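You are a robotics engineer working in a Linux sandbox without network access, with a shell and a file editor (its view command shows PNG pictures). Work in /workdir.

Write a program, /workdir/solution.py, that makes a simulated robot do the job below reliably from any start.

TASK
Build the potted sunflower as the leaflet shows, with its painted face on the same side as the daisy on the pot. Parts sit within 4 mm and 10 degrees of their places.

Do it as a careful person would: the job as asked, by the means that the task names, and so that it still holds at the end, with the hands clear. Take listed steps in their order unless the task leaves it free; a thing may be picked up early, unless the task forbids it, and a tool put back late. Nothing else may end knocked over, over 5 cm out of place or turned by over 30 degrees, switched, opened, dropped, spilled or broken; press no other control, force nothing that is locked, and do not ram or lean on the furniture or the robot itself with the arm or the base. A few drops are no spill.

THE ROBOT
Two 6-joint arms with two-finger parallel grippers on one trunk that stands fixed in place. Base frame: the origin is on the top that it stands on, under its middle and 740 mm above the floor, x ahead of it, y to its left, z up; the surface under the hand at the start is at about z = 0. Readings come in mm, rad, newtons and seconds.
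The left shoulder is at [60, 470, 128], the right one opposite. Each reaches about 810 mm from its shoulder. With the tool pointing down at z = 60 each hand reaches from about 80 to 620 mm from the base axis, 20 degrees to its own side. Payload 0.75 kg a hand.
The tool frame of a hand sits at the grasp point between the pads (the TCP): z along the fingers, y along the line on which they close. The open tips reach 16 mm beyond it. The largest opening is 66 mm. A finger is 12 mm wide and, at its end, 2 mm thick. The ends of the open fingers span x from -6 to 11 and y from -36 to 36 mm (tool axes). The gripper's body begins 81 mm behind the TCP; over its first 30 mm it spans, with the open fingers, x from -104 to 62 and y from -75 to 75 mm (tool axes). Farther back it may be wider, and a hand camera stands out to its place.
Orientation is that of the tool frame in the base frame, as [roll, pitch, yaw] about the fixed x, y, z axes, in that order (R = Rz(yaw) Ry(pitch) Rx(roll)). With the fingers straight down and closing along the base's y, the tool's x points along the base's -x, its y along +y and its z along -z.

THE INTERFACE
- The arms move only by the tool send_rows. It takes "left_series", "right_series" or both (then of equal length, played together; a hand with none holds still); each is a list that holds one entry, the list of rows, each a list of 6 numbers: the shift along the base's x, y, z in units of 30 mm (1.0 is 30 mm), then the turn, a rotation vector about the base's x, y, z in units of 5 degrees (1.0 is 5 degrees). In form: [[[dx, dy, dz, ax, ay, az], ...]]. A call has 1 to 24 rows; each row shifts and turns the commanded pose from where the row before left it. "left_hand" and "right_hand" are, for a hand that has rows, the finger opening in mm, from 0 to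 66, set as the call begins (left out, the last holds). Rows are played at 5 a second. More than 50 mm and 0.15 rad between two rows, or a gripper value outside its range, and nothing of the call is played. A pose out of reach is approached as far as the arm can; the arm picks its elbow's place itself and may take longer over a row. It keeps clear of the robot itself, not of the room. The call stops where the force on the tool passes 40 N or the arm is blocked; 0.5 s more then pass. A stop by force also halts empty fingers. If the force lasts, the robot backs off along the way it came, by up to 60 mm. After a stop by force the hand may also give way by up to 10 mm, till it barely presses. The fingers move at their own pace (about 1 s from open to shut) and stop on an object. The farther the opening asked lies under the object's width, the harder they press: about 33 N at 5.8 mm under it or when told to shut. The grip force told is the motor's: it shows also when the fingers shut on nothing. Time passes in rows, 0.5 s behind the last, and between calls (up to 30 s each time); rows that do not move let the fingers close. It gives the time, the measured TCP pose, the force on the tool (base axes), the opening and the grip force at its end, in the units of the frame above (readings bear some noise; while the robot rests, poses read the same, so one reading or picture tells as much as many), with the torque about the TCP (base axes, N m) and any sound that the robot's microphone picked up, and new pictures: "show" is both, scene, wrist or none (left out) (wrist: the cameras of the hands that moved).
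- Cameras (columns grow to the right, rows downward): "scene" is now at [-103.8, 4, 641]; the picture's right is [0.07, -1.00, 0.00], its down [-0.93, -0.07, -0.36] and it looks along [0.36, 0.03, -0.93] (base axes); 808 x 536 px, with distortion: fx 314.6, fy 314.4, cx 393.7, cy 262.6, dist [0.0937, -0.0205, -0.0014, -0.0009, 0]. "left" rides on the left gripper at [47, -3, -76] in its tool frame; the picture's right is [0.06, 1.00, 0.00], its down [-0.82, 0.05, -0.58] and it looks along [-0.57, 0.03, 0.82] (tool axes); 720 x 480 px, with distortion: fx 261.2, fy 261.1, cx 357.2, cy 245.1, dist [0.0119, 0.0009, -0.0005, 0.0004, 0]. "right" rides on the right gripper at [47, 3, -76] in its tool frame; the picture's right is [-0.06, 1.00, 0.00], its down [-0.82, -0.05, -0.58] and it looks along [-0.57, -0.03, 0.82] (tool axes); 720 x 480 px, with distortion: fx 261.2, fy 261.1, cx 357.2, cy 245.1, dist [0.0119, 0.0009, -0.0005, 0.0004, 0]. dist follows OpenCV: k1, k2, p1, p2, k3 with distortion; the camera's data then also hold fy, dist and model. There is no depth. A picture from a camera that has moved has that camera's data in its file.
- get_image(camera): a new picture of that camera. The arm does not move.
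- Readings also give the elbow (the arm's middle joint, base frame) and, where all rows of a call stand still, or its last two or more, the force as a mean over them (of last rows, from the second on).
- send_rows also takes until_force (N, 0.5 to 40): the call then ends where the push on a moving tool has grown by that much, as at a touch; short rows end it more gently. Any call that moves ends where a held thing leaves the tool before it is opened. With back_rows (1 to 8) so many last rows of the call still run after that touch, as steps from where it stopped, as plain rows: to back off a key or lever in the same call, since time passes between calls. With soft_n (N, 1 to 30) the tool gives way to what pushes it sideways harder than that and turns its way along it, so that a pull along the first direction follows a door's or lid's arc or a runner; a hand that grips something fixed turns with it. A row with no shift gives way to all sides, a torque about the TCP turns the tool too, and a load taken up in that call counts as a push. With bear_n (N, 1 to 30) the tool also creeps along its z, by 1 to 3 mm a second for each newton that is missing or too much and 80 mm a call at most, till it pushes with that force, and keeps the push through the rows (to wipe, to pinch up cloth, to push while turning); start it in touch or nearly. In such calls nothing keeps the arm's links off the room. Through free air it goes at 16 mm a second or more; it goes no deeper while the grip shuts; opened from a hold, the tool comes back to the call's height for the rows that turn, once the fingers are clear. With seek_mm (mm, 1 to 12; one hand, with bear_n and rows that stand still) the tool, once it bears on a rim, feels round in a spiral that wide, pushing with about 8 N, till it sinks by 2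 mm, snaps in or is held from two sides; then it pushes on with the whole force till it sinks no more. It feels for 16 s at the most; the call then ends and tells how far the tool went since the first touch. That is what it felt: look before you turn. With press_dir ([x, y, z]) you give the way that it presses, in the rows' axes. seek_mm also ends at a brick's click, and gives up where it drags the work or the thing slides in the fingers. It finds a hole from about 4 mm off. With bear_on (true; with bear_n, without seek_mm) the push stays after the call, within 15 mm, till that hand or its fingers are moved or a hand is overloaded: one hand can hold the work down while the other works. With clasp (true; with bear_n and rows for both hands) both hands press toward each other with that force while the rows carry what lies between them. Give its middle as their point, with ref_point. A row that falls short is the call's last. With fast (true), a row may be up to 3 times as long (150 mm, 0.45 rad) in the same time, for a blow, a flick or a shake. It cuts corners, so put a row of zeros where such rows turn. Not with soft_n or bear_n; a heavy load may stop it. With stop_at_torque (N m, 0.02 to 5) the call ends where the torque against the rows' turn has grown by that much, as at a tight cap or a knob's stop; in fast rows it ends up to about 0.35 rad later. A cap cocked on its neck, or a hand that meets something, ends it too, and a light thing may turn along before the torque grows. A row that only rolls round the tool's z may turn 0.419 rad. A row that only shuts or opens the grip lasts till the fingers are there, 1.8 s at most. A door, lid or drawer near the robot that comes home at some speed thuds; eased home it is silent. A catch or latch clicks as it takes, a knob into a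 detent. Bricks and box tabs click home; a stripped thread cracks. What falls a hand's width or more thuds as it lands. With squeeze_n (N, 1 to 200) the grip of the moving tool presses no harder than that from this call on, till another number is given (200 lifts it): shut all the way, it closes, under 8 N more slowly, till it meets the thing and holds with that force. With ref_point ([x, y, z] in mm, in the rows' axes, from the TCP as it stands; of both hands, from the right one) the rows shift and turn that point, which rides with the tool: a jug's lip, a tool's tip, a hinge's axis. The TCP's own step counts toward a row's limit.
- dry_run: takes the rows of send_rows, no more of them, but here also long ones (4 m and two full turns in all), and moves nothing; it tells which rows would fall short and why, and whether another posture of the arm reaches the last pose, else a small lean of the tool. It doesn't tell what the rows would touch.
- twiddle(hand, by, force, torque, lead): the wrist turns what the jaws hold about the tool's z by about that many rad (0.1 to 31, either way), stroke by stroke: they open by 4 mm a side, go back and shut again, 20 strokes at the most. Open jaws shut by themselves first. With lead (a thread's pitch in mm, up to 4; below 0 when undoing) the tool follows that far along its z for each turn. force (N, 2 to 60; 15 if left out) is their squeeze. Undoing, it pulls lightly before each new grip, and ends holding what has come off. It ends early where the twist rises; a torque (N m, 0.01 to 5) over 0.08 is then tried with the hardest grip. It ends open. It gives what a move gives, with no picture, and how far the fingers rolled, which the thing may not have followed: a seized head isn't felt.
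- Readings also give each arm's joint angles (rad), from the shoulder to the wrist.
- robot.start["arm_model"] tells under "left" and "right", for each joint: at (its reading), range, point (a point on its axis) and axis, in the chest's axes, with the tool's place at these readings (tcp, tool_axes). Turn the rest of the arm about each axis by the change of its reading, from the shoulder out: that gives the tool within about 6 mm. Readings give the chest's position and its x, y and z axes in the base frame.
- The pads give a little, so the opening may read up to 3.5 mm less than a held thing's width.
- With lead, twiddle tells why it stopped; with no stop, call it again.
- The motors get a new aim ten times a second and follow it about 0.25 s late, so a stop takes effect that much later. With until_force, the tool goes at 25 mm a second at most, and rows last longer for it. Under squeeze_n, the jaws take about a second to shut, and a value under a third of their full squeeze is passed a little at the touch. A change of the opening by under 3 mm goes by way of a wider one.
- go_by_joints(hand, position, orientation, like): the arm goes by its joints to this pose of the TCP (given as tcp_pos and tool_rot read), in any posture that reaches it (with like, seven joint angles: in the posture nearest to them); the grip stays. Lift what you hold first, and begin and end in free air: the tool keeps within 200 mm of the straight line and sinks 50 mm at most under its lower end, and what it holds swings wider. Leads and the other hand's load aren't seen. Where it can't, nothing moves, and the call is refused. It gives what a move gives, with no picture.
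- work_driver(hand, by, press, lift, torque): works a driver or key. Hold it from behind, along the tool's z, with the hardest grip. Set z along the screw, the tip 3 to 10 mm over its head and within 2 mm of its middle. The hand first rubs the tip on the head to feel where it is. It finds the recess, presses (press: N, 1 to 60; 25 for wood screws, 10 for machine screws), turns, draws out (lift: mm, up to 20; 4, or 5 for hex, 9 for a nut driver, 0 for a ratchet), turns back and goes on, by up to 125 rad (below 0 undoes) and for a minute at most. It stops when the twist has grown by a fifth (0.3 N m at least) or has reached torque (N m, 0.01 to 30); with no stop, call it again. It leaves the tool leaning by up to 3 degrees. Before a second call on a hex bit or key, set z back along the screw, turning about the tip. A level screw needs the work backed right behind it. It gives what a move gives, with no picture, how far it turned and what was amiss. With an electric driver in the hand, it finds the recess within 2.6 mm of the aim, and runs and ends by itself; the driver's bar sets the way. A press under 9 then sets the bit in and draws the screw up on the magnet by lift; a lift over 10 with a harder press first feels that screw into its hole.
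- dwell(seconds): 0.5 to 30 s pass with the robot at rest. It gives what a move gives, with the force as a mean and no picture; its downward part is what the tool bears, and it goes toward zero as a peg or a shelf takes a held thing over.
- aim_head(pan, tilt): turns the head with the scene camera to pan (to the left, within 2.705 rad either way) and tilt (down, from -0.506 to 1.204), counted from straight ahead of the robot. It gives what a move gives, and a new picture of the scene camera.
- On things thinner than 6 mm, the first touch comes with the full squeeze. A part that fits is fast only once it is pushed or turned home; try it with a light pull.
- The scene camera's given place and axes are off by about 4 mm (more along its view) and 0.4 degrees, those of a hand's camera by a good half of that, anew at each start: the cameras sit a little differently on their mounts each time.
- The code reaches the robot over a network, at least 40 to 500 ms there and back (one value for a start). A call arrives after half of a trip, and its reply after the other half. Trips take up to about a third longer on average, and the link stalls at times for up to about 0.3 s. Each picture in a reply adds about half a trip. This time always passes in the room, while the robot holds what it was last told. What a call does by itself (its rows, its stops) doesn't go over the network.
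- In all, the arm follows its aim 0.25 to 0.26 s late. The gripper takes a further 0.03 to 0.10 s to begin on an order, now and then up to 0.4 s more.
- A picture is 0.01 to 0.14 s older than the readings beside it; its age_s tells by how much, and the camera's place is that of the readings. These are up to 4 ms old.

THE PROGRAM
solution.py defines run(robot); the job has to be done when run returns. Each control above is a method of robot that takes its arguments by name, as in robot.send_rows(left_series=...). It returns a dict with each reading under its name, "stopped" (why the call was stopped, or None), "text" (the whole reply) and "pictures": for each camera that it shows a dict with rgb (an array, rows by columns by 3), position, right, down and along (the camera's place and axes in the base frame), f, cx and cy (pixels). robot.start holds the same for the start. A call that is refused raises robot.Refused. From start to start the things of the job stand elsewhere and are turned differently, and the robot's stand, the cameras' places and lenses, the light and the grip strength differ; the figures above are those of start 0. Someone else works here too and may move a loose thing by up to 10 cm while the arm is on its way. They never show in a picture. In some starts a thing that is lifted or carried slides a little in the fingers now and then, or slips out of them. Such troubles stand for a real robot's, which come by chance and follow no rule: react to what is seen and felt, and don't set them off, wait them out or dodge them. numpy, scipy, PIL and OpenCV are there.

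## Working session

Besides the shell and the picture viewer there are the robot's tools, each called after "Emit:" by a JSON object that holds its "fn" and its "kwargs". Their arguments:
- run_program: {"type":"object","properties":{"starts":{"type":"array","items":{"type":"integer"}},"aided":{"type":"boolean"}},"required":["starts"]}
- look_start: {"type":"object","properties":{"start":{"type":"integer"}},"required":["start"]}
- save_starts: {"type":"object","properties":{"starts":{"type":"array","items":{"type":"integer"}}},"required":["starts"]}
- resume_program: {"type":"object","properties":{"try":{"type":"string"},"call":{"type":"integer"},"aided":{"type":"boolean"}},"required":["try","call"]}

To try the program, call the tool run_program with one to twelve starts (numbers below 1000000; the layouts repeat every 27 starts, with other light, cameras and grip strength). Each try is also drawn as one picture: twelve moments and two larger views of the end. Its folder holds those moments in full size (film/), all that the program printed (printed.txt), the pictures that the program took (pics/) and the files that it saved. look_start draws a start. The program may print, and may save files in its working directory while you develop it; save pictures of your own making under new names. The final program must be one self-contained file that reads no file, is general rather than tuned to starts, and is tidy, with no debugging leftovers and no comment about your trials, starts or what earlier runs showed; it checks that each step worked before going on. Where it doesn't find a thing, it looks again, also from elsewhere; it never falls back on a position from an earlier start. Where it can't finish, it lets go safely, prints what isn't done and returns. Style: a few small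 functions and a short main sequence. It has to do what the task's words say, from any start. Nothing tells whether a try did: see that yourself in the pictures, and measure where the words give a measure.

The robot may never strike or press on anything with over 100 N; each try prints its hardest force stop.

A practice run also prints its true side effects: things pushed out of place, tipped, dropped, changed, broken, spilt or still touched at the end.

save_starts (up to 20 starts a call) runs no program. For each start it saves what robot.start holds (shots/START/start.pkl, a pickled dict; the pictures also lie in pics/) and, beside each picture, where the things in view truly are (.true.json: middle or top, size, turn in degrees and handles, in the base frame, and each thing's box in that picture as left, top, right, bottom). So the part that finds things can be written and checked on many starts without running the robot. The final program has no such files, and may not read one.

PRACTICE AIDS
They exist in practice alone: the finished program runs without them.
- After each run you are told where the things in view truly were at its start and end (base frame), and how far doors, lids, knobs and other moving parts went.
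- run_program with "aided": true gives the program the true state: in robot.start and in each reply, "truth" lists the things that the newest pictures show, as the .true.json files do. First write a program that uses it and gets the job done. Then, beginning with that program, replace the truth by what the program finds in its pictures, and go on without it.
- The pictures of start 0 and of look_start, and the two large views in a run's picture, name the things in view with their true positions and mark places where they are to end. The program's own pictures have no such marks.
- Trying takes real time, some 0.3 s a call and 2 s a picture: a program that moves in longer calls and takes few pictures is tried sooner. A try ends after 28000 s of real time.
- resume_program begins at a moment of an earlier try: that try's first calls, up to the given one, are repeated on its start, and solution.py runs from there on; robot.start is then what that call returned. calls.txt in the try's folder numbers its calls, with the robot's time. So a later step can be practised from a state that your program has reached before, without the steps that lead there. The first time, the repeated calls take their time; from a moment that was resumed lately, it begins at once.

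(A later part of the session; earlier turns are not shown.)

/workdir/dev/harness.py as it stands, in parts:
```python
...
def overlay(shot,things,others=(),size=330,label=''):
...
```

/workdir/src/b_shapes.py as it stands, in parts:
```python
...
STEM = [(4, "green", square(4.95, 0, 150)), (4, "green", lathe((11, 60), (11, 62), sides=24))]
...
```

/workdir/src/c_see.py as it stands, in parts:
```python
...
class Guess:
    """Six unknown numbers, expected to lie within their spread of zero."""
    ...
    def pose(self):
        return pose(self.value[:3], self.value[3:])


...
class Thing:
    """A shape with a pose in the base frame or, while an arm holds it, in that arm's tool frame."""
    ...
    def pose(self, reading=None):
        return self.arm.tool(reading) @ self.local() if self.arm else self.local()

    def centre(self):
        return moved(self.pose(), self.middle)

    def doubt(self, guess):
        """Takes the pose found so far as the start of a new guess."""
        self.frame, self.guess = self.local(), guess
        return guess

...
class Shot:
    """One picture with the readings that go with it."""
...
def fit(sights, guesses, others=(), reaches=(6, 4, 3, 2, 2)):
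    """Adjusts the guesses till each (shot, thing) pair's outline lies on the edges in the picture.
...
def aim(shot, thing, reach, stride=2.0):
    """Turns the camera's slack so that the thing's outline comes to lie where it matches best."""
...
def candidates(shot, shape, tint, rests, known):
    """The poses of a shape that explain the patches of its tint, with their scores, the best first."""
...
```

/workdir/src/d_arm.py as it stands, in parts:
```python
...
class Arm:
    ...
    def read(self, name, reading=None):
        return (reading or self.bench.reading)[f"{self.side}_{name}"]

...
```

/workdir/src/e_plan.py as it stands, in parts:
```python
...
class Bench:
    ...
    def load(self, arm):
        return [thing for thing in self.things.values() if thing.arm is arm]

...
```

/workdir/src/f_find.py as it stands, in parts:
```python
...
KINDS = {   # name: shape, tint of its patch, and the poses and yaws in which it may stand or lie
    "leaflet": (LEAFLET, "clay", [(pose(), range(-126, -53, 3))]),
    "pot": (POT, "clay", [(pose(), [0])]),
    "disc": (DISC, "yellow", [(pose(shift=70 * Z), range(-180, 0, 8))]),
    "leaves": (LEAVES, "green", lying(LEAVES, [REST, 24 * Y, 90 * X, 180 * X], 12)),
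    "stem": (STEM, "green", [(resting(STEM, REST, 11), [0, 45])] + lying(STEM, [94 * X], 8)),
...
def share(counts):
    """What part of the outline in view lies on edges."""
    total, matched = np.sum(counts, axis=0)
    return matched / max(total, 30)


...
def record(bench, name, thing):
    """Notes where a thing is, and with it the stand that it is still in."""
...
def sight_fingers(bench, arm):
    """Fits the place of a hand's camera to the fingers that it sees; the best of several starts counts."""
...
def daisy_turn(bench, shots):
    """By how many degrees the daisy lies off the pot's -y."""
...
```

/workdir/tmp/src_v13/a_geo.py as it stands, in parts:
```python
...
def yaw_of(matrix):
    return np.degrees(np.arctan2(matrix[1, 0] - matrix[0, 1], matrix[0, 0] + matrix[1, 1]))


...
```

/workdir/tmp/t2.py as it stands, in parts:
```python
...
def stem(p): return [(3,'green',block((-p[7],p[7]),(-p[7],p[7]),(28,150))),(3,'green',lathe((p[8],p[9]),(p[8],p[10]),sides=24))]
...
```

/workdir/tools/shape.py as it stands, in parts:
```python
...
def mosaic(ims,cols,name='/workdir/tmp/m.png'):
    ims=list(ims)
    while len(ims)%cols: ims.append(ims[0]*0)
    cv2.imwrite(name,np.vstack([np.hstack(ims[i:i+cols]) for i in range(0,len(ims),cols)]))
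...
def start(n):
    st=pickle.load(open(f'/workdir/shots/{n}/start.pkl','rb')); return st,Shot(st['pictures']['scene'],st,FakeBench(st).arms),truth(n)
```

```bash
cd /workdir; sed -n 1,31p runs/018_start8/log.txt | cut -c1-330 | grep -v "best_fit"; echo; grep -h "fit measure_pot" runs/014*/log.txt runs/018*/log.txt | sed 's/.*\[ *\([-0-9. ]*\)\] \[\(.*\)\] \[\(.*\)\] \[\(.*\)\] \[\(.*\)\]/\2 | \4/' | awk 'NR%2==0'; grep -h "measure_pot \[\]" runs/014*/log.txt runs/018*/log.txt | grep -v "!!"; python3 - <<'E'
import cv2,numpy as np,glob
f=[glob.glob('/workdir/runs/018_start8/fit_0175*')[0]]+sorted(glob.glob('/workdir/runs/018_start3/fit_0082*'))
ims=[cv2.imread(x) for x in f]; w=max(i.shape[1] for i in ims)
cv2.imwrite('/workdir/tmp/m.png',np.vstack([np.pad(i,((0,0),(0,w-i.shape[1]),(0,0))) for i in ims[:4]]))
E
grep "\[82 " runs/018_start3/log.txt
```

```text
[0 0s] recover [] 0.0s 
[1 1s] survey [] 1.5s  leaflet[ 1.8 -4.1 -0.5]y1.0t0.0/0
[6 13s] survey [] 2.6s  leaflet[ 2.  -3.9 -0.5]y1.0t0.0/0 pot[ 2.9 -2.7  2.1]y88.0t0.0/0 disc[ 1.4 -5.1  0. ]y-2.0t0.0/93 leaves[ 6.5 -3.3 -5.4]y1.0t0.0/0 stem[ 4.3 -3.4  0. ]y90.0t0.0/0 clip[ 2.7 -1.   3.5]y-8.0t0.0/0
[7 16s] fit sight_fingers ['hand'] 190/263 [-0.1 -1.1  1.1  4.7 -4.6  6. ]
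[7 16s] fit sight_fingers ['hand'] 266/292 [-0.1  0.3  0.1 -0.7 -1.7 -4.2]
[7 16s] fit sight_fingers ['hand'] 266/292 [-0.1  0.3  0.1 -0.7 -1.7 -4.2]
[7 16s] fit sight_fingers ['hand'] 266/292 [-0.1  0.3  0.1 -0.7 -1.7 -4.2]
[7 16s] fit sight_fingers ['hand'] 266/292 [-0.1  0.3  0.1 -0.7 -1.7 -4.2]
[7 16s] fit sight_fingers ['hand'] 266/292 [-0.1  0.3  0.1 -0.7 -1.7 -4.2]
[40 108s] fit sight_fingers ['hand'] 257/288 [ 0.3 -0.   0.3  0.6  0.1 -1.4]
[40 108s] fit sight_fingers ['hand'] 257/288 [ 0.3 -0.   0.3  0.6  0.1 -1.4]
[40 108s] fit sight_fingers ['hand'] 257/288 [ 0.3 -0.   0.3  0.6  0.1 -1.4]
[40 108s] fit sight_fingers ['hand'] 257/288 [ 0.3 -0.   0.3  0.6  0.1 -1.4]
[40 108s] fit sight_fingers ['hand'] 257/288 [ 0.3 -0.   0.3  0.6  0.1 -1.4]
[40 108s] fit sight_fingers ['hand'] 257/288 [ 0.3 -0.   0.3  0.6  0.1 -1.4]
[67 176s] fit measure_pot ['hand', 'pot'] 263/294 144/167 180/191 204/225 170/203 254/255 167/209 229/231 187/192 256/288 162/174 162/193 199/207 170/186 249/253 193/219 204/226 205/210 [ -0.   -0.    1.7 -12.5   4.6   0. ] [ 1.9  0.5 -0.3 -3.7  1.8 -1.7] [-0.3  0.2  0.1 -0.5 -2.2 -3.7] [ 2.2  0.4 -0.6 -1.9 -1.3  2. ] [ 0.1  0.1
[67 176s] daisy_turn [] 0.2s -90
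[67 176s] fit measure_pot ['hand', 'pot'] 262/294 145/166 176/191 203/224 171/202 253/255 167/208 226/230 186/190 256/288 163/172 166/193 197/207 169/186 252/255 190/219 203/226 205/211 [ 0.  -0.   0.2 -0.  -0.1  0. ] [ 1.9  0.5 -0.3 -3.7  1.8 -1.7] [-0.3  0.2  0.1 -0.5 -2.2 -3.7] [ 2.2  0.4 -0.6 -1.9 -1.3  2. ] [ 0.1  0.1  0.3 
[68 183s] measure_pot [] 21.5s  pot[-9.7  1.9  2.1]y-0.1t0.0/0
[69 185s] find_wall [] 0.1s [680 641]
[69 185s] prepare [] 25.9s 
[69 185s] recover [] 0.0s 
[70 186s] follow_pot [] 0.1s 
[71 188s] survey [] 2.5s  leaflet[-12.2  -0.6  -0.5]y1.0t0.0/0 pot[-9.7  1.9  2.1]y-0.1t0.0/0 disc[-12.4  -0.5   0. ]y-2.0t0.0/93 leaves[-6.4 -1.7 -5.4]y1.0t0.0/0 stem[-9.3  0.9  0. ]y90.0t0.0/0 clip[-9.1 -0.   3.5]y-8.0t0.0/0
[82 218s] locate ['stem'] 2.3s  stem[-3.9  2.3 -1.1]y92.0t0.1/0
[84 224s] choose_grasp ['stem'] 0.4s right width 10 back 0 worth 3 lean 15
[86 230s]   settle right (2, 5) -> None 0 calls, miss [ 0.2  0.4  0.1  0.3 -1.  -0.3] w 65.7
[87 231s] fit pick ['stem'] 117/127 [-0.   0.5 -0.2 -0.7 -0.2  0.4]
[91 237s]   glide right (12,) -> True 3 calls, miss [ 0.2 -0.2 -0.   0.5 -0.5  0.7] w 28.0

-0.4  0.5 -0.4 -1.3  2.4 -2.5 | -0.1  0.3 -0.7  1.5 -0.2 -4.1
 2.8  0.4 -0.7 -1.7 -1.  -2.8 |  1.3  0.6 -0.5 -3.3  1.2  3.3
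 0.2 -0.3 -0.3  0.8 -0.5  2.  |  0.4  0.4  0.2 -1.1 -0.6  1.6
 1.1  0.4 -0.6 -1.  -2.2 -0.9 | -0.6  0.4 -0.2 -1.6  1.9 -0.2
-2.1 -0.3 -0.8  2.1  2.5 -0.6 | -0.8 -0.2  0.2  2.5 -1.8 -0.2
 0.9  0.2 -0.  -1.3  1.3  2.2 |  0.4  0.1  0.2 -0.8  1.6 -1.1
-0.9 -0.2  0.   2.2 -1.3 -3.1 | -0.  -0.2 -0.2  0.  -1.4  3.3
 0.4  0.2 -0.4  1.1 -1.5  1.7 |  1.   0.8 -0.1 -3.7 -0.6 -1.4
 1.4  0.3 -0.5 -1.  -2.2 -0.9 | -0.3  0.4 -0.1 -1.5  1.9 -0.4
-1.1 -0.2  0.3  0.5  0.2  1.2 | -0.3 -0.3 -0.2  1.4 -1.4  4.7
 1.3  0.2  0.2 -3.6 -1.9 -4.4 |  0.3  0.2 -0.3  0.9 -2.8  0.2
 1.3  0.  -0.2 -4.6  0.4  2.7 |  0.7 -0.2 -0.2  0.2 -1.6  0.7
 0.4  0.5 -0.7  1.2 -1.2  1.9 |  1.1  0.7 -0.  -3.5 -0.7 -1.4
 1.9  0.5 -0.3 -3.7  1.8 -1.7 |  2.2  0.4 -0.6 -1.9 -1.3  2. 
[50 164s] measure_pot [] 18.0s  pot[-0.8  1.7  2.1]y0.7t0.0/0
[114 370s] measure_pot [] 15.1s  pot[-6.5 -1.1  2.1]y-1.1t0.0/0
[49 165s] measure_pot [] 18.9s  pot[ 0.2 -0.9  2.1]y0.4t0.0/0
[52 171s] measure_pot [] 20.2s  pot[ 2.7 -2.3  2.1]y-0.3t0.0/0
[44 146s] measure_pot [] 18.3s  pot[6.5 1.4 2.1]y0.8t0.0/0
[48 182s] measure_pot [] 20.9s  pot[-7.8  0.2  2.1]y0.3t0.0/0
[53 186s] measure_pot [] 19.0s  pot[ 6.5 -1.   2. ]y0.3t0.0/0
[48 162s] measure_pot [] 18.0s  pot[ 1.4 -2.8  2. ]y-1.0t0.0/0
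[68 187s] measure_pot [] 26.8s  pot[ 0.7 -2.2  2.1]y-0.6t0.0/0
[65 153s] measure_pot [] 23.2s  pot[5.4 1.5 2.1]y0.7t0.0/0
[68 172s] measure_pot [] 22.4s  pot[4.7 2.1 2.1]y0.8t0.0/0
[67 177s] measure_pot [] 22.3s  pot[0.7 2.4 2.1]y1.0t0.0/0
[82 220s] measure_pot [] 23.0s  pot[ 0.6 -2.1  2. ]y-0.2t0.0/0
[68 183s] measure_pot [] 21.5s  pot[-9.7  1.9  2.1]y-0.1t0.0/0
[82 207s] fit best_fit ['stem', 'stem'] 79/91 123/126 95/101 [-0.1  0.1 10.1  4.3  0.4 -1.3]
[82 207s] fit best_fit ['stem', 'stem'] 79/91 123/126 95/101 [ 0.  -0.   0.1  0.   0.   0. ]
[82 207s] locate ['stem'] 2.2s  stem[ 6.2  3.1 -1.3]y146.2t0.2/0
```

View /workdir/tmp/m.png

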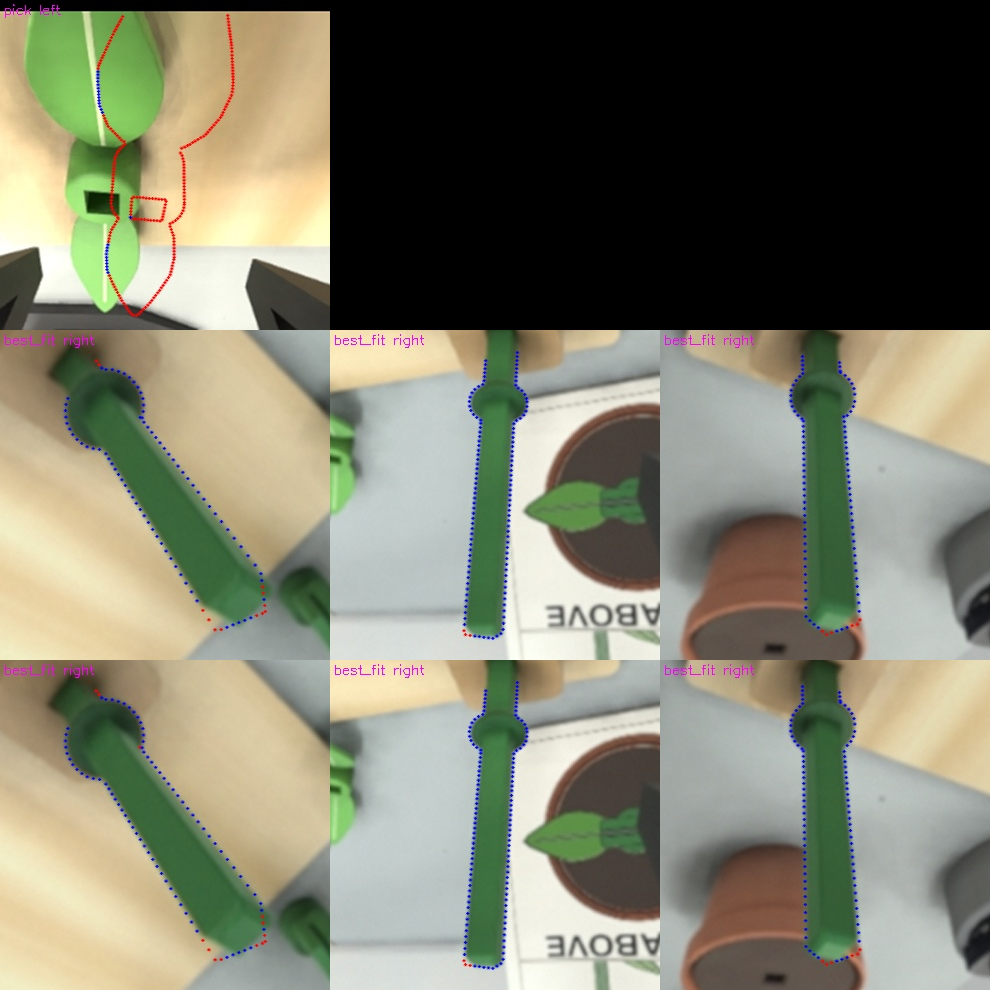

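```bash
cd /workdir; grep -A0 "^\[2[67][0-9] " runs/018_start4/log.txt | cut -c1-200; python3 - <<'E'
import pickle,numpy as np,glob,cv2
np.set_printoptions(precision=2,suppress=True,linewidth=200)
R=pickle.load(open('/workdir/runs/018_start4/log.pkl','rb'))
for c in range(262,280): print(c,R[c]['t'],np.array(R[c]['left_joint angles'])[[0,1,3,4,5,6]],R[c]['left_tcp_pos'],list((R[c].get('pictures') or {})))
for n in range(0,27,3):
    s=pickle.load(open(f'/workdir/shots/{n}/start.pkl','rb')); print(n,s['left_tcp_pos'],s['left_tool_rot'],s['right_tcp_pos'],s['right_tool_rot'])
f=sorted(glob.glob('/workdir/runs/018_start3/fit_0352*')); print(f)
ims=[cv2.imread(x) for x in f]; cv2.imwrite('/workdir/tmp/m.png',cv2.resize(np.vstack(ims[:2]),None,fx=1.6,fy=1.6))
E
grep "^\[352 " runs/018_start3/log.txt
```

```text
[260 538s]   settle right () -> None 8 calls, miss [-0.3  0.2  0.  -0.2 -0.6 -1.1] w 31.6
[263 542s]    TRUTH disc clip [153.0, -101.0, 22.0] -166.0 0 -> [154.0, -101.0, 30.0] -166.0 0
[264 544s]    TRUTH disc clip [154.0, -101.0, 30.0] -166.0 0 -> [154.0, -101.0, 37.0] -166.0 0
[265 544s]    TRUTH disc clip [154.0, -101.0, 37.0] -166.0 0 -> [155.0, -100.0, 42.0] -166.0 0
[266 546s]    TRUTH disc clip [155.0, -100.0, 42.0] -166.0 0 -> [154.0, -100.0, 48.0] -166.0 0
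[266 546s]   glide right (6, 22) -> True 5 calls, miss [ 0.  -0.2 -0.2  0.8  0.1 -0.4] w 15.2
[266 546s]       (-0.2 -0.5 -26.2 F-2) (0.8 -0.6 -19.0 F-3) (0.7 -0.6 -12.3 F-3) (0.9 0.5 -6.7 F-3) (0.8 0.1 -0.4 F-3)
[267 546s]    TRUTH disc clip [154.0, -100.0, 48.0] -166.0 0 -> [154.0, -101.0, 62.0] -166.0 0
[268 548s]    TRUTH disc clip [154.0, -101.0, 62.0] -166.0 0 -> [153.0, -100.0, 75.0] -166.0 0
[269 548s]    TRUTH disc clip [153.0, -100.0, 75.0] -166.0 0 -> [153.0, -101.0, 88.0] -166.0 0
[270 550s]    TRUTH disc clip [153.0, -101.0, 88.0] -166.0 0 -> [153.0, -100.0, 100.0] -166.0 0
[270 550s]   glide right (15, 22) -> True 4 calls, miss [-0.   0.2 -0.1 -0.2  0.1 -0.3] w 15.2
[270 550s] pick ['clip'] 2.4s  stem[-0.   2.  -0.3]y90.0t0.3/0 clip[1.7 2.6 1.2]y-179.3t0.4/0
[271 550s] fit place ['clip'] 79/92 [ 0.5 -0.9  0.6  0.9 -0.4 -0.3]
[272 553s]    TRUTH disc clip [153.0, -100.0, 101.0] -166.0 0 -> [148.0, -22.0, 232.0] -176.0 1
[273 555s]    TRUTH disc clip [148.0, -22.0, 232.0] -176.0 1 -> [143.0, 1.0, 225.0] -179.0 1
[273 555s]   settle right (2, 4) -> None 0 calls, miss [-0.3  0.6  0.   0.5 -0.9  2.8] w 15.2
[277 567s] TEXT left hand out of reach, approached as far as the arm can: row 15 (row 15: the arm is stretched; short by 25.0 mm and 0.035 rad)
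[277 567s] !! place Trouble('a pose was out of reach')
[277 567s] !! add Trouble('a pose was out of reach')
[277 567s] still_held [] 0.0s True
[278 568s]    TRUTH disc clip [143.0, 2.0, 226.0] -179.0 1 -> [143.0, 2.0, 230.0] -179.0 1
[279 569s]    TRUTH disc clip [143.0, 2.0, 230.0] -179.0 1 -> [144.0, 2.0, 233.0] -179.0 1
262 541.4 [ 0.09 -0.34  1.7   0.09  1.76  0.08] [309.8, 429.2, 293.7] []
263 542.5 [ 0.09 -0.34  1.7   0.09  1.76  0.08] [309.8, 429.2, 293.7] []
264 543.5 [ 0.09 -0.34  1.7   0.09  1.76  0.08] [309.8, 429.2, 293.7] []
265 544.5 [ 0.09 -0.34  1.7   0.09  1.76  0.08] [309.8, 429.2, 293.7] []
266 545.5 [ 0.09 -0.34  1.7   0.09  1.76  0.08] [309.8, 429.2, 293.7] []
267 546.5 [ 0.09 -0.34  1.7   0.09  1.76  0.08] [309.8, 429.2, 293.7] []
268 547.5 [ 0.09 -0.34  1.7   0.09  1.76  0.08] [309.8, 429.2, 293.7] []
269 548.5 [ 0.09 -0.34  1.7   0.09  1.76  0.08] [309.8, 429.3, 293.7] []
270 549.5 [ 0.09 -0.34  1.7   0.09  1.76  0.08] [309.8, 429.3, 293.7] []
271 550.5 [ 0.09 -0.34  1.7   0.09  1.76  0.08] [309.8, 429.3, 293.7] ['right']
272 553.4 [ 0.09 -0.34  1.7   0.09  1.76  0.08] [309.8, 429.3, 293.7] []
273 554.6 [ 0.09 -0.34  1.7   0.09  1.76  0.08] [309.8, 429.3, 293.7] []
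274 559.4 [ 0.75  0.26  1.51  0.96  1.64 -1.33] [235.9, 83.0, 236.4] []
275 560.9 [ 0.86  0.36  1.45  1.09  1.6  -1.58] [201.9, 31.2, 229.7] []
276 561.9 [ 0.86  0.36  1.45  1.09  1.6  -1.58] [202.1, 31.1, 229.5] ['left']
277 567.3 [ 0.58  0.14  0.27  1.56  1.81 -0.83] [122.9, 196.2, 648.5] []
278 568.3 [ 0.58  0.13  0.29  1.56  1.81 -0.83] [123.0, 196.2, 648.3] []
279 569.3 [ 0.58  0.13  0.29  1.56  1.81 -0.83] [123.0, 196.2, 648.3] []
0 [348.1, 57.8, 241.7] [3.122, -0.014, 3.134] [429.8, -371.4, 244.4] [-3.135, -0.019, -3.14]
3 [342.3, 86.4, 242.8] [3.126, -0.014, 3.134] [349.7, -228.4, 244.3] [-3.129, -0.016, -3.137]
6 [349.3, 52.0, 243.0] [3.122, -0.014, 3.135] [383.8, -376.2, 246.1] [-3.136, -0.016, -3.138]
9 [280.5, 70.9, 281.7] [3.123, -0.011, 3.138] [289.3, -204.7, 297.2] [-3.127, -0.01, -3.136]
12 [284.1, 51.5, 276.8] [3.122, -0.01, 3.134] [335.6, -248.3, 246.2] [-3.129, -0.014, -3.138]
15 [285.9, 41.5, 268.7] [3.12, -0.01, 3.136] [416.2, -420.2, 246.4] [-3.14, -0.016, -3.14]
18 [344.6, 74.9, 242.3] [3.124, -0.014, 3.134] [348.6, -230.4, 244.4] [-3.13, -0.016, -3.138]
21 [396.8, 469.5, 297.4] [3.14, -0.019, 3.136] [339.2, -423.0, 304.4] [-3.136, -0.017, 3.141]
24 [342.4, 84.6, 243.1] [3.122, -0.014, 3.135] [352.3, -224.2, 244.9] [-3.128, -0.017, -3.137]
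['/workdir/runs/018_start3/fit_0352_054_sight_in.jpg']
[352 636s] place ['clip'] 3.7s 
[352 636s] fit sight_in ['clip', 'stem'] 87/106 41/47 56/66 3/5 [-0.2 -0.1  0.   0.1 -0.9 -0.9] [0.  0.  0.1 2.7 3.9 0.1]
[352 636s] sight_in ['clip'] 0.6s  stem[8.5 1.7 0.7]y-91.4t0.1/0 clip[ 3.8  3.3 -0.3]y-178.5t0.4/0
[352 636s] is_seated ['clip'] 0.6s False [-2.6 -4.5 -0.5] [-0.1  0.3 -0.2]
[352 636s] !! add Trouble('the clip does not sit right')
[352 636s] recover [] 0.0s 
```

View /workdir/tmp/m.png

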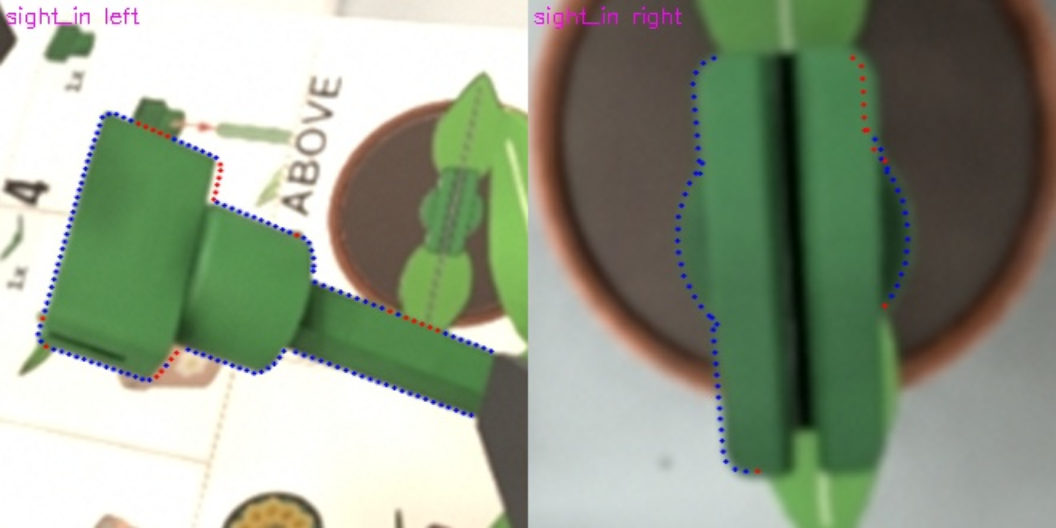

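```bash
cd /workdir; cat > tmp/t26.py <<'E'
exec(open('/workdir/tools/shape.py').read())
import re,time
np.set_printoptions(precision=1)
class B(FakeBench): pass
for d in sys.argv[1:]:
    R=pickle.load(open(d+'/log.pkl','rb')); b=B(R[0]); b.left,b.right=b.arms; L=open(d+'/log.txt').read()
    end=int(re.search(r'\[(\d+) \d+s\] measure_pot \[\]',L)[1]); beg=max(int(c) for c in re.findall(r'\[(\d+) \d+s\] survey',L) if int(c)<end)
    T={}
    for r in R[:end]:
        for t in r.get('truth') or []: T[t['name']]=t
    b.reading=R[beg]; head=Shot(R[beg]['pictures']['scene'],R[beg],b.arms); b.things={}
    for n in KINDS:
        f=candidates(head,*KINDS[n],list(b.things.values()))
        if f and f[0][0]>.42: record(b,n,Thing(KINDS[n][0],f[0][1]))
    pot=b.things['pot']; sights=[]; pe=lambda:(pot.centre()-T['daisy pot']['centre'])[:2]
    out=f'{d[5:]:12} rough {pe()}'
    for k,arm in enumerate(b.arms):
        shots=[Shot(R[c]['pictures'][arm.side],R[c],b.arms,arm) for c in range(beg+1,end) if arm.side in (R[c].get('pictures') or {})]
        b.shoot=lambda a:[shots[0]]; own=sight_fingers(b,arm)
        for s in shots[-8:]:
            if aim(s,pot,70,3)>.4: own.append((s,pot)); fit(own,arm.unknown,b.things.values(),reaches=(8,5,3))
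            else: out+=' MISS'
        sights+=own
    errors=b.left.unknown+b.right.unknown
    fit(sights,[pot.doubt(Guess([.01,.01,30,8,8,.01]))]+errors,b.things.values(),reaches=(4,3,2))
    shots=[s for s,t in sights if t is pot]
    pot.doubt(Guess([.01,.01,30,8,8,.01])); pot.frame=pot.frame@pose(daisy_turn(b,shots)*Z)
    fit(sights,[pot.guess]+errors,b.things.values(),reaches=(3,2,2,2))
    out+=f' pot-only {pe()}'
    b.reading=R[end]; head=Shot(R[end]['pictures']['scene'],R[end],b.arms); aim(head,pot,8)
    f=candidates(head,*KINDS['stem'],[pot]); stem=Thing(STEM,f[0][1]); b.things['stem']=stem; se=lambda:(stem.centre()-T['square stem']['centre'])
    out+=f' stem0 {se()}'; t=time.process_time()
    c=fit(sights+[(s,stem) for s in shots],[pot.guess,stem.doubt(Guess([1,1,30,8,8,3]))]+errors,b.things.values(),reaches=(12,8,6,4,3,2,2))
    print(out,'-> pot',pe(),'stem',se(),'yaw',round((yaw_of(pot.pose())-T['daisy pot']['yaw']+180)%360-180,1),'share',round(share(c[:len(sights)]),2),np.sum(c[len(sights):][:8],0),np.sum(c[len(sights):][8:],0),f'{time.process_time()-t:.0f}s',b.left.offsets.value[:3],b.right.offsets.value[:3],flush=True)
E
(python3 tmp/t26.py runs/014_start* > tmp/f1.txt 2>&1 & python3 tmp/t26.py runs/018_start* > tmp/f2.txt 2>&1; wait); cat tmp/f1.txt tmp/f2.txt
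```

```text
014_start0   rough [ 5.5 -3.9] pot-only [-0.8  1.7] stem0 [-4.2  4.4  0. ] -> pot [-2.  2.] stem [-0.2  2.9  0. ] yaw 0.7 share 0.94 [276 258] [202 193] 6s [-0.2  0.3 -0.2] [ 0.1  0.4 -0.7]
014_start1   rough [ 4.1 -5.5] pot-only [-6.7 -1.1] stem0 [-2.2 -0.4  0. ] -> pot [ 0.9 -0.5] stem [-2.2  1.8  0.4] yaw -0.3 share 0.92 [177 162] [18 10] 5s [ 1.5  0.6 -1. ] [ 0.7  0.7 -0.7]
014_start14  rough [1.2 6.8] pot-only [ 0.2 -0.9] stem0 [-1.2  0.1  0. ] -> pot [ 1.2 -1.3] stem [ 2.1 -1.2  0. ] yaw 0.4 share 0.92 [288 279] [585 532] 7s [ 0.  -0.3 -0.3] [0.3 0.3 0.3]
014_start17  rough [1.1 2.7] pot-only [ 2.7 -2.3] stem0 [1.5 1.2 0. ] -> pot [ 1.4 -2.4] stem [-0.2 -1.5  0.1] yaw -0.3 share 0.9 [399 380] [614 568] 5s [ 1.3  0.2 -0.4] [-0.4  0.3 -0. ]
014_start18  rough [3.3 1.3] pot-only [6.4 1.4] stem0 [ 5.4 -1.1  0. ] -> pot [0.3 1.4] stem [2.1 1.7 0. ] yaw 0.9 share 0.92 [566 544] [384 358] 6s [-1.3 -0.6 -0.4] [-0.1 -0.4  0.5]
014_start20  rough [-2.  -0.1] pot-only [-7.8  0.2] stem0 [-11.    2.1   0. ] -> pot [-5.8  0.1] stem [-6.  -0.3  0.2] yaw 0.2 share 0.94 [333 320] [528 463] 3s [ 0.6  0.1 -0. ] [0.2 0.1 0.2]
014_start25  rough [ 1.1 -4.9] pot-only [ 6.4 -1. ] stem0 [ 8.  -0.2  0. ] -> pot [ 4.6 -0.9] stem [ 4.1 -0.1  0.2] yaw 0.3 share 0.94 [312 284] [432 385] 4s [-0.6 -0.3  0.2] [ 0.2 -0.3 -0.1]
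014_start5   rough [ 7.1 -2. ] pot-only [ 1.4 -2.8] stem0 [-0.1 -3.2  0. ] -> pot [ 5.1 -3.1] stem [ 4.1 -2.4  0.1] yaw -0.6 share 0.92 [457 452] [367 361] 3s [-0.1  0.4 -0.6] [ 0.7  0.9 -0.3]
018_start17  rough [0.6 2.6] pot-only [ 0.7 -2.2] stem0 [-1.6  1.2  0. ] -> pot [-0.  -2.2] stem [-2.4 -0.9  0.4] yaw -0.9 share 0.91 [334 240] [324 177] 5s [ 1.5  0.2 -0.4] [-0.2  0.4 -0. ]
018_start2   rough [4.  6.5] pot-only [5.4 1.5] stem0 [5.9 4.7 0. ] -> pot [1.5 1.5] stem [2.1 2.7 0.4] yaw 0.7 share 0.92 [612 588] [348 329] 6s [-0.6 -0.4  0.5] [ 0.1 -0.3 -0.1]
018_start3   rough [ 2.8 -2.7] pot-only [4.7 2.1] stem0 [ 3.7 -0.5  0. ] -> pot [7.9 2.6] stem [9.1 3.4 0.2] yaw 0.1 share 0.91 [273 265] [318 308] 5s [0.8 0.2 0.2] [ 0.   0.3 -0.4]
018_start4   rough [-1.  -2.5] pot-only [0.7 2.4] stem0 [-0.7  2.9  0. ] -> pot [1.1 2.5] stem [2.1 3.8 0. ] yaw 1.0 share 0.95 [559 538] [113 103] 6s [ 1.2 -0.  -0.1] [ 0.7 -0.1 -0.3]
018_start5   rough [ 5.3 -0.6] pot-only [ 0.6 -2.1] stem0 [-0.  -3.2  0. ] -> pot [ 2.8 -1.9] stem [ 1.  -1.6  0.1] yaw -0.1 share 0.93 [217 210] [57 57] 6s [ 0.1  0.4 -0.6] [ 0.9  0.7 -0.1]
018_start8   rough [ 2.9 -2.7] pot-only [-9.7  1.9] stem0 [-9.4  0.9  0. ] -> pot [-2.1  1.8] stem [-0.7  2.8  1.3] yaw 0.5 share 0.92 [232 213] [172 168] 3s [ 0.9  0.7 -0.8] [ 1.4  0.6 -0.9]
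```

```bash
cd /workdir; cat tmp/t26.py > tmp/t27.py; cat >> tmp/t27.py <<'E'
    print(stem.guess.value,c[len(sights):].tolist())
    mosaic([overlay(s,[stem],b.things.values(),size=260) for s,k in zip(shots,c[len(sights):]) if k[0]>10],6)
E
python3 tmp/t27.py runs/018_start17
```

```text
018_start17  rough [0.6 2.6] pot-only [ 0.7 -2.2] stem0 [-1.6  1.2  0. ] -> pot [-0.  -2.2] stem [-2.4 -0.9  0.4] yaw -0.9 share 0.91 [334 240] [324 177] 4s [ 1.5  0.2 -0.4] [-0.2  0.4 -0. ]
[ 0.1 -0.  -6.9 -2.1 -1.   0.4] [[0, 0], [99, 18], [0, 0], [73, 65], [66, 66], [62, 57], [0, 0], [34, 34], [68, 49], [3, 3], [0, 0], [0, 0], [0, 0], [143, 71], [0, 0], [110, 54]]
```

View /workdir/tmp/m.png

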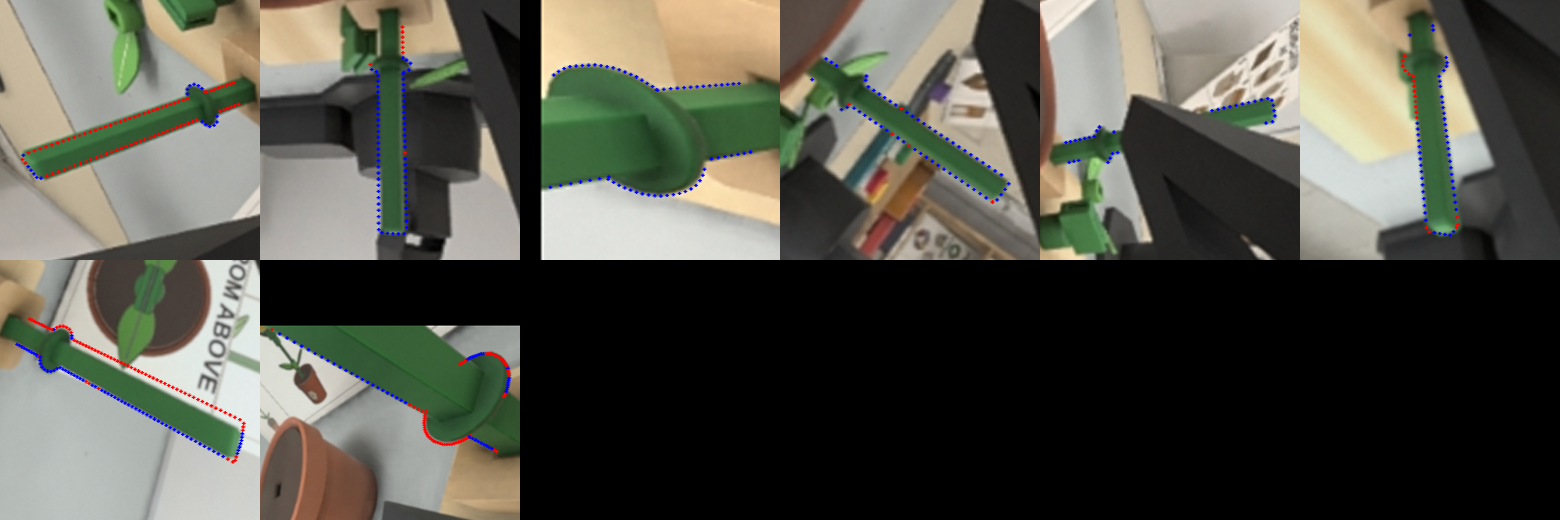

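```bash
cd /workdir; for n in 17 4 2 5; do echo == $n; grep -n "" runs/018_start$n/log.txt | sed -n "/choose_grasp \['disc/,/is_seated/p" | cut -d: -f2- | sed -n '/sight_in \[/,$p' | grep -v "^\[[0-9 s]*\] fit" | cut -c1-210 | tail -22 | grep -v "!!"; done
```

```text
== 17
[366 738s] sight_in ['disc'] 0.8s  clip[1.4 0.9 1.7]y179.4t0.1/0 disc[ 1.9 -1.6  2.3]y-0.6t1.1/89
[367 740s]    TRUTH sunflower disc [123.0, -2.0, 279.0] -85.0 89 -> [124.0, -2.0, 272.0] -85.0 89
[367 740s]   glide right (8,) -> True 1 calls, miss [-0.8  0.1 -0.1 -0.   1.9 -4.7] w 0.0
[370 743s]   settle right (0.7, 2) -> None 3 calls, miss [ 0.1 -0.  -0.1 -0.9  0.1 -0.9] w 0.0
[371 744s] sight_in ['disc'] 1.1s  clip[ 0.7 -1.6  0.1]y179.8t0.2/0 disc[ 1.7 -2.4  0.7]y-0.8t0.4/90
[373 748s]   settle right (0.45, 2) -> None 2 calls, miss [-0.3 -0.   0.3 -0.   0.4 -0.2] w 0.0
[376 750s]    TRUTH sunflower disc [125.0, -4.0, 274.0] -85.0 90 -> [125.0, -5.0, 270.0] -85.0 90
[377 751s]    TRUTH sunflower disc [125.0, -5.0, 270.0] -85.0 90 -> [125.0, -5.0, 267.0] -85.0 90
[381 755s]   glide right (2, 7) -> True 8 calls, miss [ 0.3  0.   0.  -0.5 -0.4  1.3] w 0.0
[381 755s]       (0.2 0.6 14.8 F2) (0.6 1.2 14.5 F2) (0.4 0.7 9.6 F2) (0.4 0.2 7.0 F2) (-0.1 -0.7 5.6 F1) (0.1 -0.9 3.5 F2) (0.1 -0.3 2.7 F1) (-0.5 -0.4 1.3 F1)
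[382 756s]   glide right (7, 10) -> True 1 calls, miss [ 0.5 -0.4  0.3 -1.  -1.6  2.2] w 0.0
[382 756s]       (-1.0 -1.6 2.2 F-1)
[384 758s]    TRUTH sunflower disc [125.0, -7.0, 261.0] -84.0 89 -> [127.0, -5.0, 260.0] -85.0 89
[385 759s]    TRUTH sunflower disc [127.0, -5.0, 260.0] -85.0 89 -> [125.0, -6.0, 256.0] -85.0 89
[388 762s]   glide right (2, 7) -> True 6 calls, miss [ 0.2 -0.2 -0.3  0.8  0.4  2.8] w 0.0
[388 762s]       (-1.3 -1.9 9.8 F1) (0.1 -0.2 9.0 F1) (-1.1 -0.6 5.2 F1) (0.2 -1.1 4.2 F2) (1.0 0.2 2.8 F2) (0.8 0.4 2.8 F4)
[389 764s]    TRUTH sunflower disc [128.0, -5.0, 254.0] -85.0 89 -> [121.0, -5.0, 254.0] -85.0 94
[392 767s]   glide right (15, 22) -> True 3 calls, miss [-0.4 -0.  -0.3  0.9  0.3 -3.9] w 28.1
[393 770s] let_go ['disc'] 0.1s  disc[ 7.7 -2.3  0.4]y-0.5t1.3/94
[394 770s] place ['disc'] 3.3s 
== 4
[377 768s] sight_in ['disc'] 0.8s  clip[-0.9  2.1 -1.1]y-179.1t0.2/0 disc[-1.   2.4 -0.6]y0.4t0.7/91
[378 770s]    TRUTH sunflower disc [144.0, 2.0, 285.0] 1.0 91 -> [144.0, 1.0, 276.0] 1.0 91
[379 771s]   glide left (8,) -> True 2 calls, miss [ 0.2  0.3 -0.1 -1.9 -1.4 -2.9] w 0.1
[381 773s]   settle left (0.7, 2) -> None 2 calls, miss [ 0.3  0.4  0.1 -0.7 -0.2 -1.8] w 0.1
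[382 774s] sight_in ['disc'] 1.1s  clip[-0.7  2.1 -1.4]y-179.2t0.1/0 disc[-0.   2.5 -0.2]y-0.0t0.4/90
[385 779s]   settle left (0.45, 2) -> None 3 calls, miss [ 0.2 -0.1 -0.1  0.3 -0.2 -0.4] w 0.1
[388 782s]    TRUTH sunflower disc [145.0, 3.0, 272.0] 0.0 90 -> [145.0, 3.0, 269.0] 0.0 90
[392 786s]    TRUTH sunflower disc [145.0, 4.0, 267.0] 1.0 90 -> [145.0, 4.0, 263.0] 1.0 90
[393 787s]    TRUTH sunflower disc [145.0, 4.0, 263.0] 1.0 90 -> [145.0, 3.0, 260.0] 1.0 90
[393 787s]   glide left (2, 7) -> True 8 calls, miss [0.1 0.1 0.2 0.4 0.5 0. ] w 0.1
[393 787s]       (0.4 -0.7 12.6 F4) (0.4 0.3 12.6 F3) (0.5 0.6 8.9 F3) (0.6 0.7 7.6 F3) (0.5 0.8 7.4 F2) (0.3 1.6 7.1 F2) (0.3 1.2 3.8 F3) (0.4 0.5 0.0 F2)
[394 788s]    TRUTH sunflower disc [145.0, 3.0, 260.0] 1.0 90 -> [145.0, 4.0, 256.0] 0.0 89
[394 788s]   glide left (7, 10) -> True 1 calls, miss [ 0.1 -0.   0.   0.6 -0.6 -3.1] w 0.1
[394 788s]       (0.6 -0.6 -3.1 F2)
[397 791s]   glide left (2, 7) -> True 3 calls, miss [-0.4 -0.1  0.1  0.7  0.5  3.2] w 0.1
[397 791s]       (0.7 -0.6 3.4 F2) (0.5 0.0 3.2 F4) (0.7 0.5 3.2 F5)
[398 794s]    TRUTH sunflower disc [145.0, 5.0, 254.0] 0.0 88 -> [145.0, 0.0, 254.0] 0.0 93
[400 796s]   glide left (15, 22) -> True 2 calls, miss [-0.6  0.4  0.2 -1.1  4.3  3.8] w 27.9
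[401 798s] let_go ['disc'] 0.1s  disc[ 0.   7.4 -0.7]y0.9t1.8/93
[402 799s] place ['disc'] 3.4s 
== 2
[384 623s]    TRUTH sunflower disc [144.0, 12.0, 290.0] -71.0 90 -> [144.0, 10.0, 282.0] -71.0 90
[385 624s]    TRUTH sunflower disc [144.0, 10.0, 282.0] -71.0 90 -> [144.0, 9.0, 276.0] -71.0 90
[385 624s]   glide left (8,) -> True 2 calls, miss [ 0.  -0.2 -0.2 -1.5 -0.4 -1.2] w 0.2
[391 628s]   settle left (0.7, 2) -> None 6 calls, miss [-0.1  0.1  0.2 -0.1  1.1  0.9] w 0.2
[392 629s] sight_in ['disc'] 1.1s  clip[4.6 1.8 1. ]y-179.0t0.2/0 disc[4.4 1.4 1.6]y1.1t0.1/90
[397 634s]   settle left (0.45, 2) -> None 5 calls, miss [-0.3  0.   0.1  0.2 -0.   1.7] w 0.2
[399 636s]    TRUTH sunflower disc [146.0, 10.0, 277.0] -71.0 89 -> [146.0, 9.0, 273.0] -71.0 89
[400 636s]    TRUTH sunflower disc [146.0, 9.0, 273.0] -71.0 89 -> [147.0, 9.0, 269.0] -71.0 90
[401 637s]    TRUTH sunflower disc [147.0, 9.0, 269.0] -71.0 90 -> [147.0, 9.0, 265.0] -71.0 90
[403 639s]    TRUTH sunflower disc [147.0, 9.0, 264.0] -71.0 90 -> [147.0, 9.0, 261.0] -71.0 90
[406 641s]   glide left (2, 7) -> True 9 calls, miss [0.  0.1 0.1 0.5 0.1 0.7] w 0.2
[406 641s]       (0.3 -0.4 16.6 F3) (0.5 -0.9 13.3 F2) (1.1 -1.2 9.2 F3) (1.2 -1.0 5.1 F3) (1.2 -0.6 4.0 F2) (1.4 -0.9 1.2 F2) (1.4 -0.1 1.2 F5) (0.3 0.1 1.2 F3) (0.5 0.1 0.7 F3)
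[407 642s]    TRUTH sunflower disc [146.0, 10.0, 261.0] -71.0 90 -> [145.0, 10.0, 258.0] -71.0 88
[407 642s]   glide left (7, 10) -> True 1 calls, miss [-0.1 -0.1 -0.5 -2.9 -0.6 -0.5] w 0.2
[407 642s]       (-2.9 -0.6 -0.5 F4)
[412 646s]   glide left (2, 7) -> True 5 calls, miss [-0.1 -0.  -0.1  0.4  0.5  3. ] w 0.2
[412 646s]       (-2.9 -1.0 6.0 F4) (-2.3 -0.6 3.7 F3) (-1.8 0.2 2.9 F1) (-0.3 1.9 2.8 F-0) (0.4 0.5 3.0 F2)
[416 651s]   glide left (15, 22) -> True 3 calls, miss [-0.1  0.1  0.1 -0.   3.   0.8] w 28.1
[417 654s] let_go ['disc'] 0.1s  disc[4.  1.8 1.5]y0.9t1.5/88
[418 655s] place ['disc'] 4.3s 
== 5
[379 761s]    TRUTH sunflower disc [100.0, 72.0, 281.0] -21.0 90 -> [101.0, 72.0, 277.0] -22.0 90
[379 761s]   glide left (8,) -> True 2 calls, miss [-0.2 -0.1  0.3 -0.5  0.4  0.1] w 0.0
[379 761s]   settle left (0.7, 2) -> None 0 calls, miss [-0.2 -0.1  0.3 -0.5  0.4  1.1] w 0.0
[380 762s] sight_in ['disc'] 1.0s  clip[ 0.7 -1.5 -1.4]y-0.8t0.4/0 disc[ 1.4 -1.7 -1. ]y-0.5t0.1/90
[387 770s]   settle left (0.45, 2) -> None 7 calls, miss [-0.6  0.  -0.2 -0.3  0.1  1.7] w 0.0
[389 772s]    TRUTH sunflower disc [101.0, 73.0, 276.0] -22.0 90 -> [101.0, 72.0, 273.0] -22.0 90
[390 773s]    TRUTH sunflower disc [101.0, 72.0, 273.0] -22.0 90 -> [102.0, 72.0, 269.0] -22.0 90
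[392 775s]    TRUTH sunflower disc [102.0, 72.0, 267.0] -22.0 90 -> [102.0, 71.0, 264.0] -22.0 90
[394 777s]    TRUTH sunflower disc [102.0, 72.0, 264.0] -22.0 90 -> [102.0, 72.0, 260.0] -22.0 90
[396 779s]   glide left (2, 7) -> True 9 calls, miss [ 0.2 -0.1 -0.2 -0.3 -0.8 -0.2] w 0.0
[396 779s]       (0.0 0.5 16.1 F3) (-0.0 -0.1 13.0 F3) (0.9 -0.8 9.2 F2) (1.2 -0.8 7.4 F2) (1.1 -0.8 5.0 F2) (1.1 -0.7 4.3 F3) (0.9 -0.5 0.2 F3) (0.9 -0.3 0.2 F3) (-0.3 -0.8 -0.2 F2)
[397 780s]    TRUTH sunflower disc [101.0, 72.0, 259.0] -22.0 90 -> [99.0, 74.0, 258.0] -22.0 88
[397 780s]   glide left (7, 10) -> True 1 calls, miss [-0.2 -0.1 -0.3 -3.4 -0.2 -0.8] w 0.0
[397 780s]       (-3.4 -0.2 -0.8 F3)
[401 784s]   glide left (2, 7) -> True 4 calls, miss [-0.5  0.1  0.  -0.9  0.7  3.4] w 0.0
[401 784s]       (-2.4 -0.3 5.6 F2) (-1.5 0.9 3.4 F2) (-0.8 1.0 3.7 F1) (-0.9 0.7 3.4 F5)
[402 786s]    TRUTH sunflower disc [101.0, 75.0, 254.0] -22.0 88 -> [103.0, 73.0, 254.0] -22.0 88
[405 789s]   glide left (15, 22) -> True 3 calls, miss [ 0.1  0.  -0.   0.   0.8  0.1] w 27.9
[406 792s] let_go ['disc'] 0.1s  disc[-0.4 -0.4 -0.5]y-0.8t1.7/88
[407 793s] place ['disc'] 3.5s 
```

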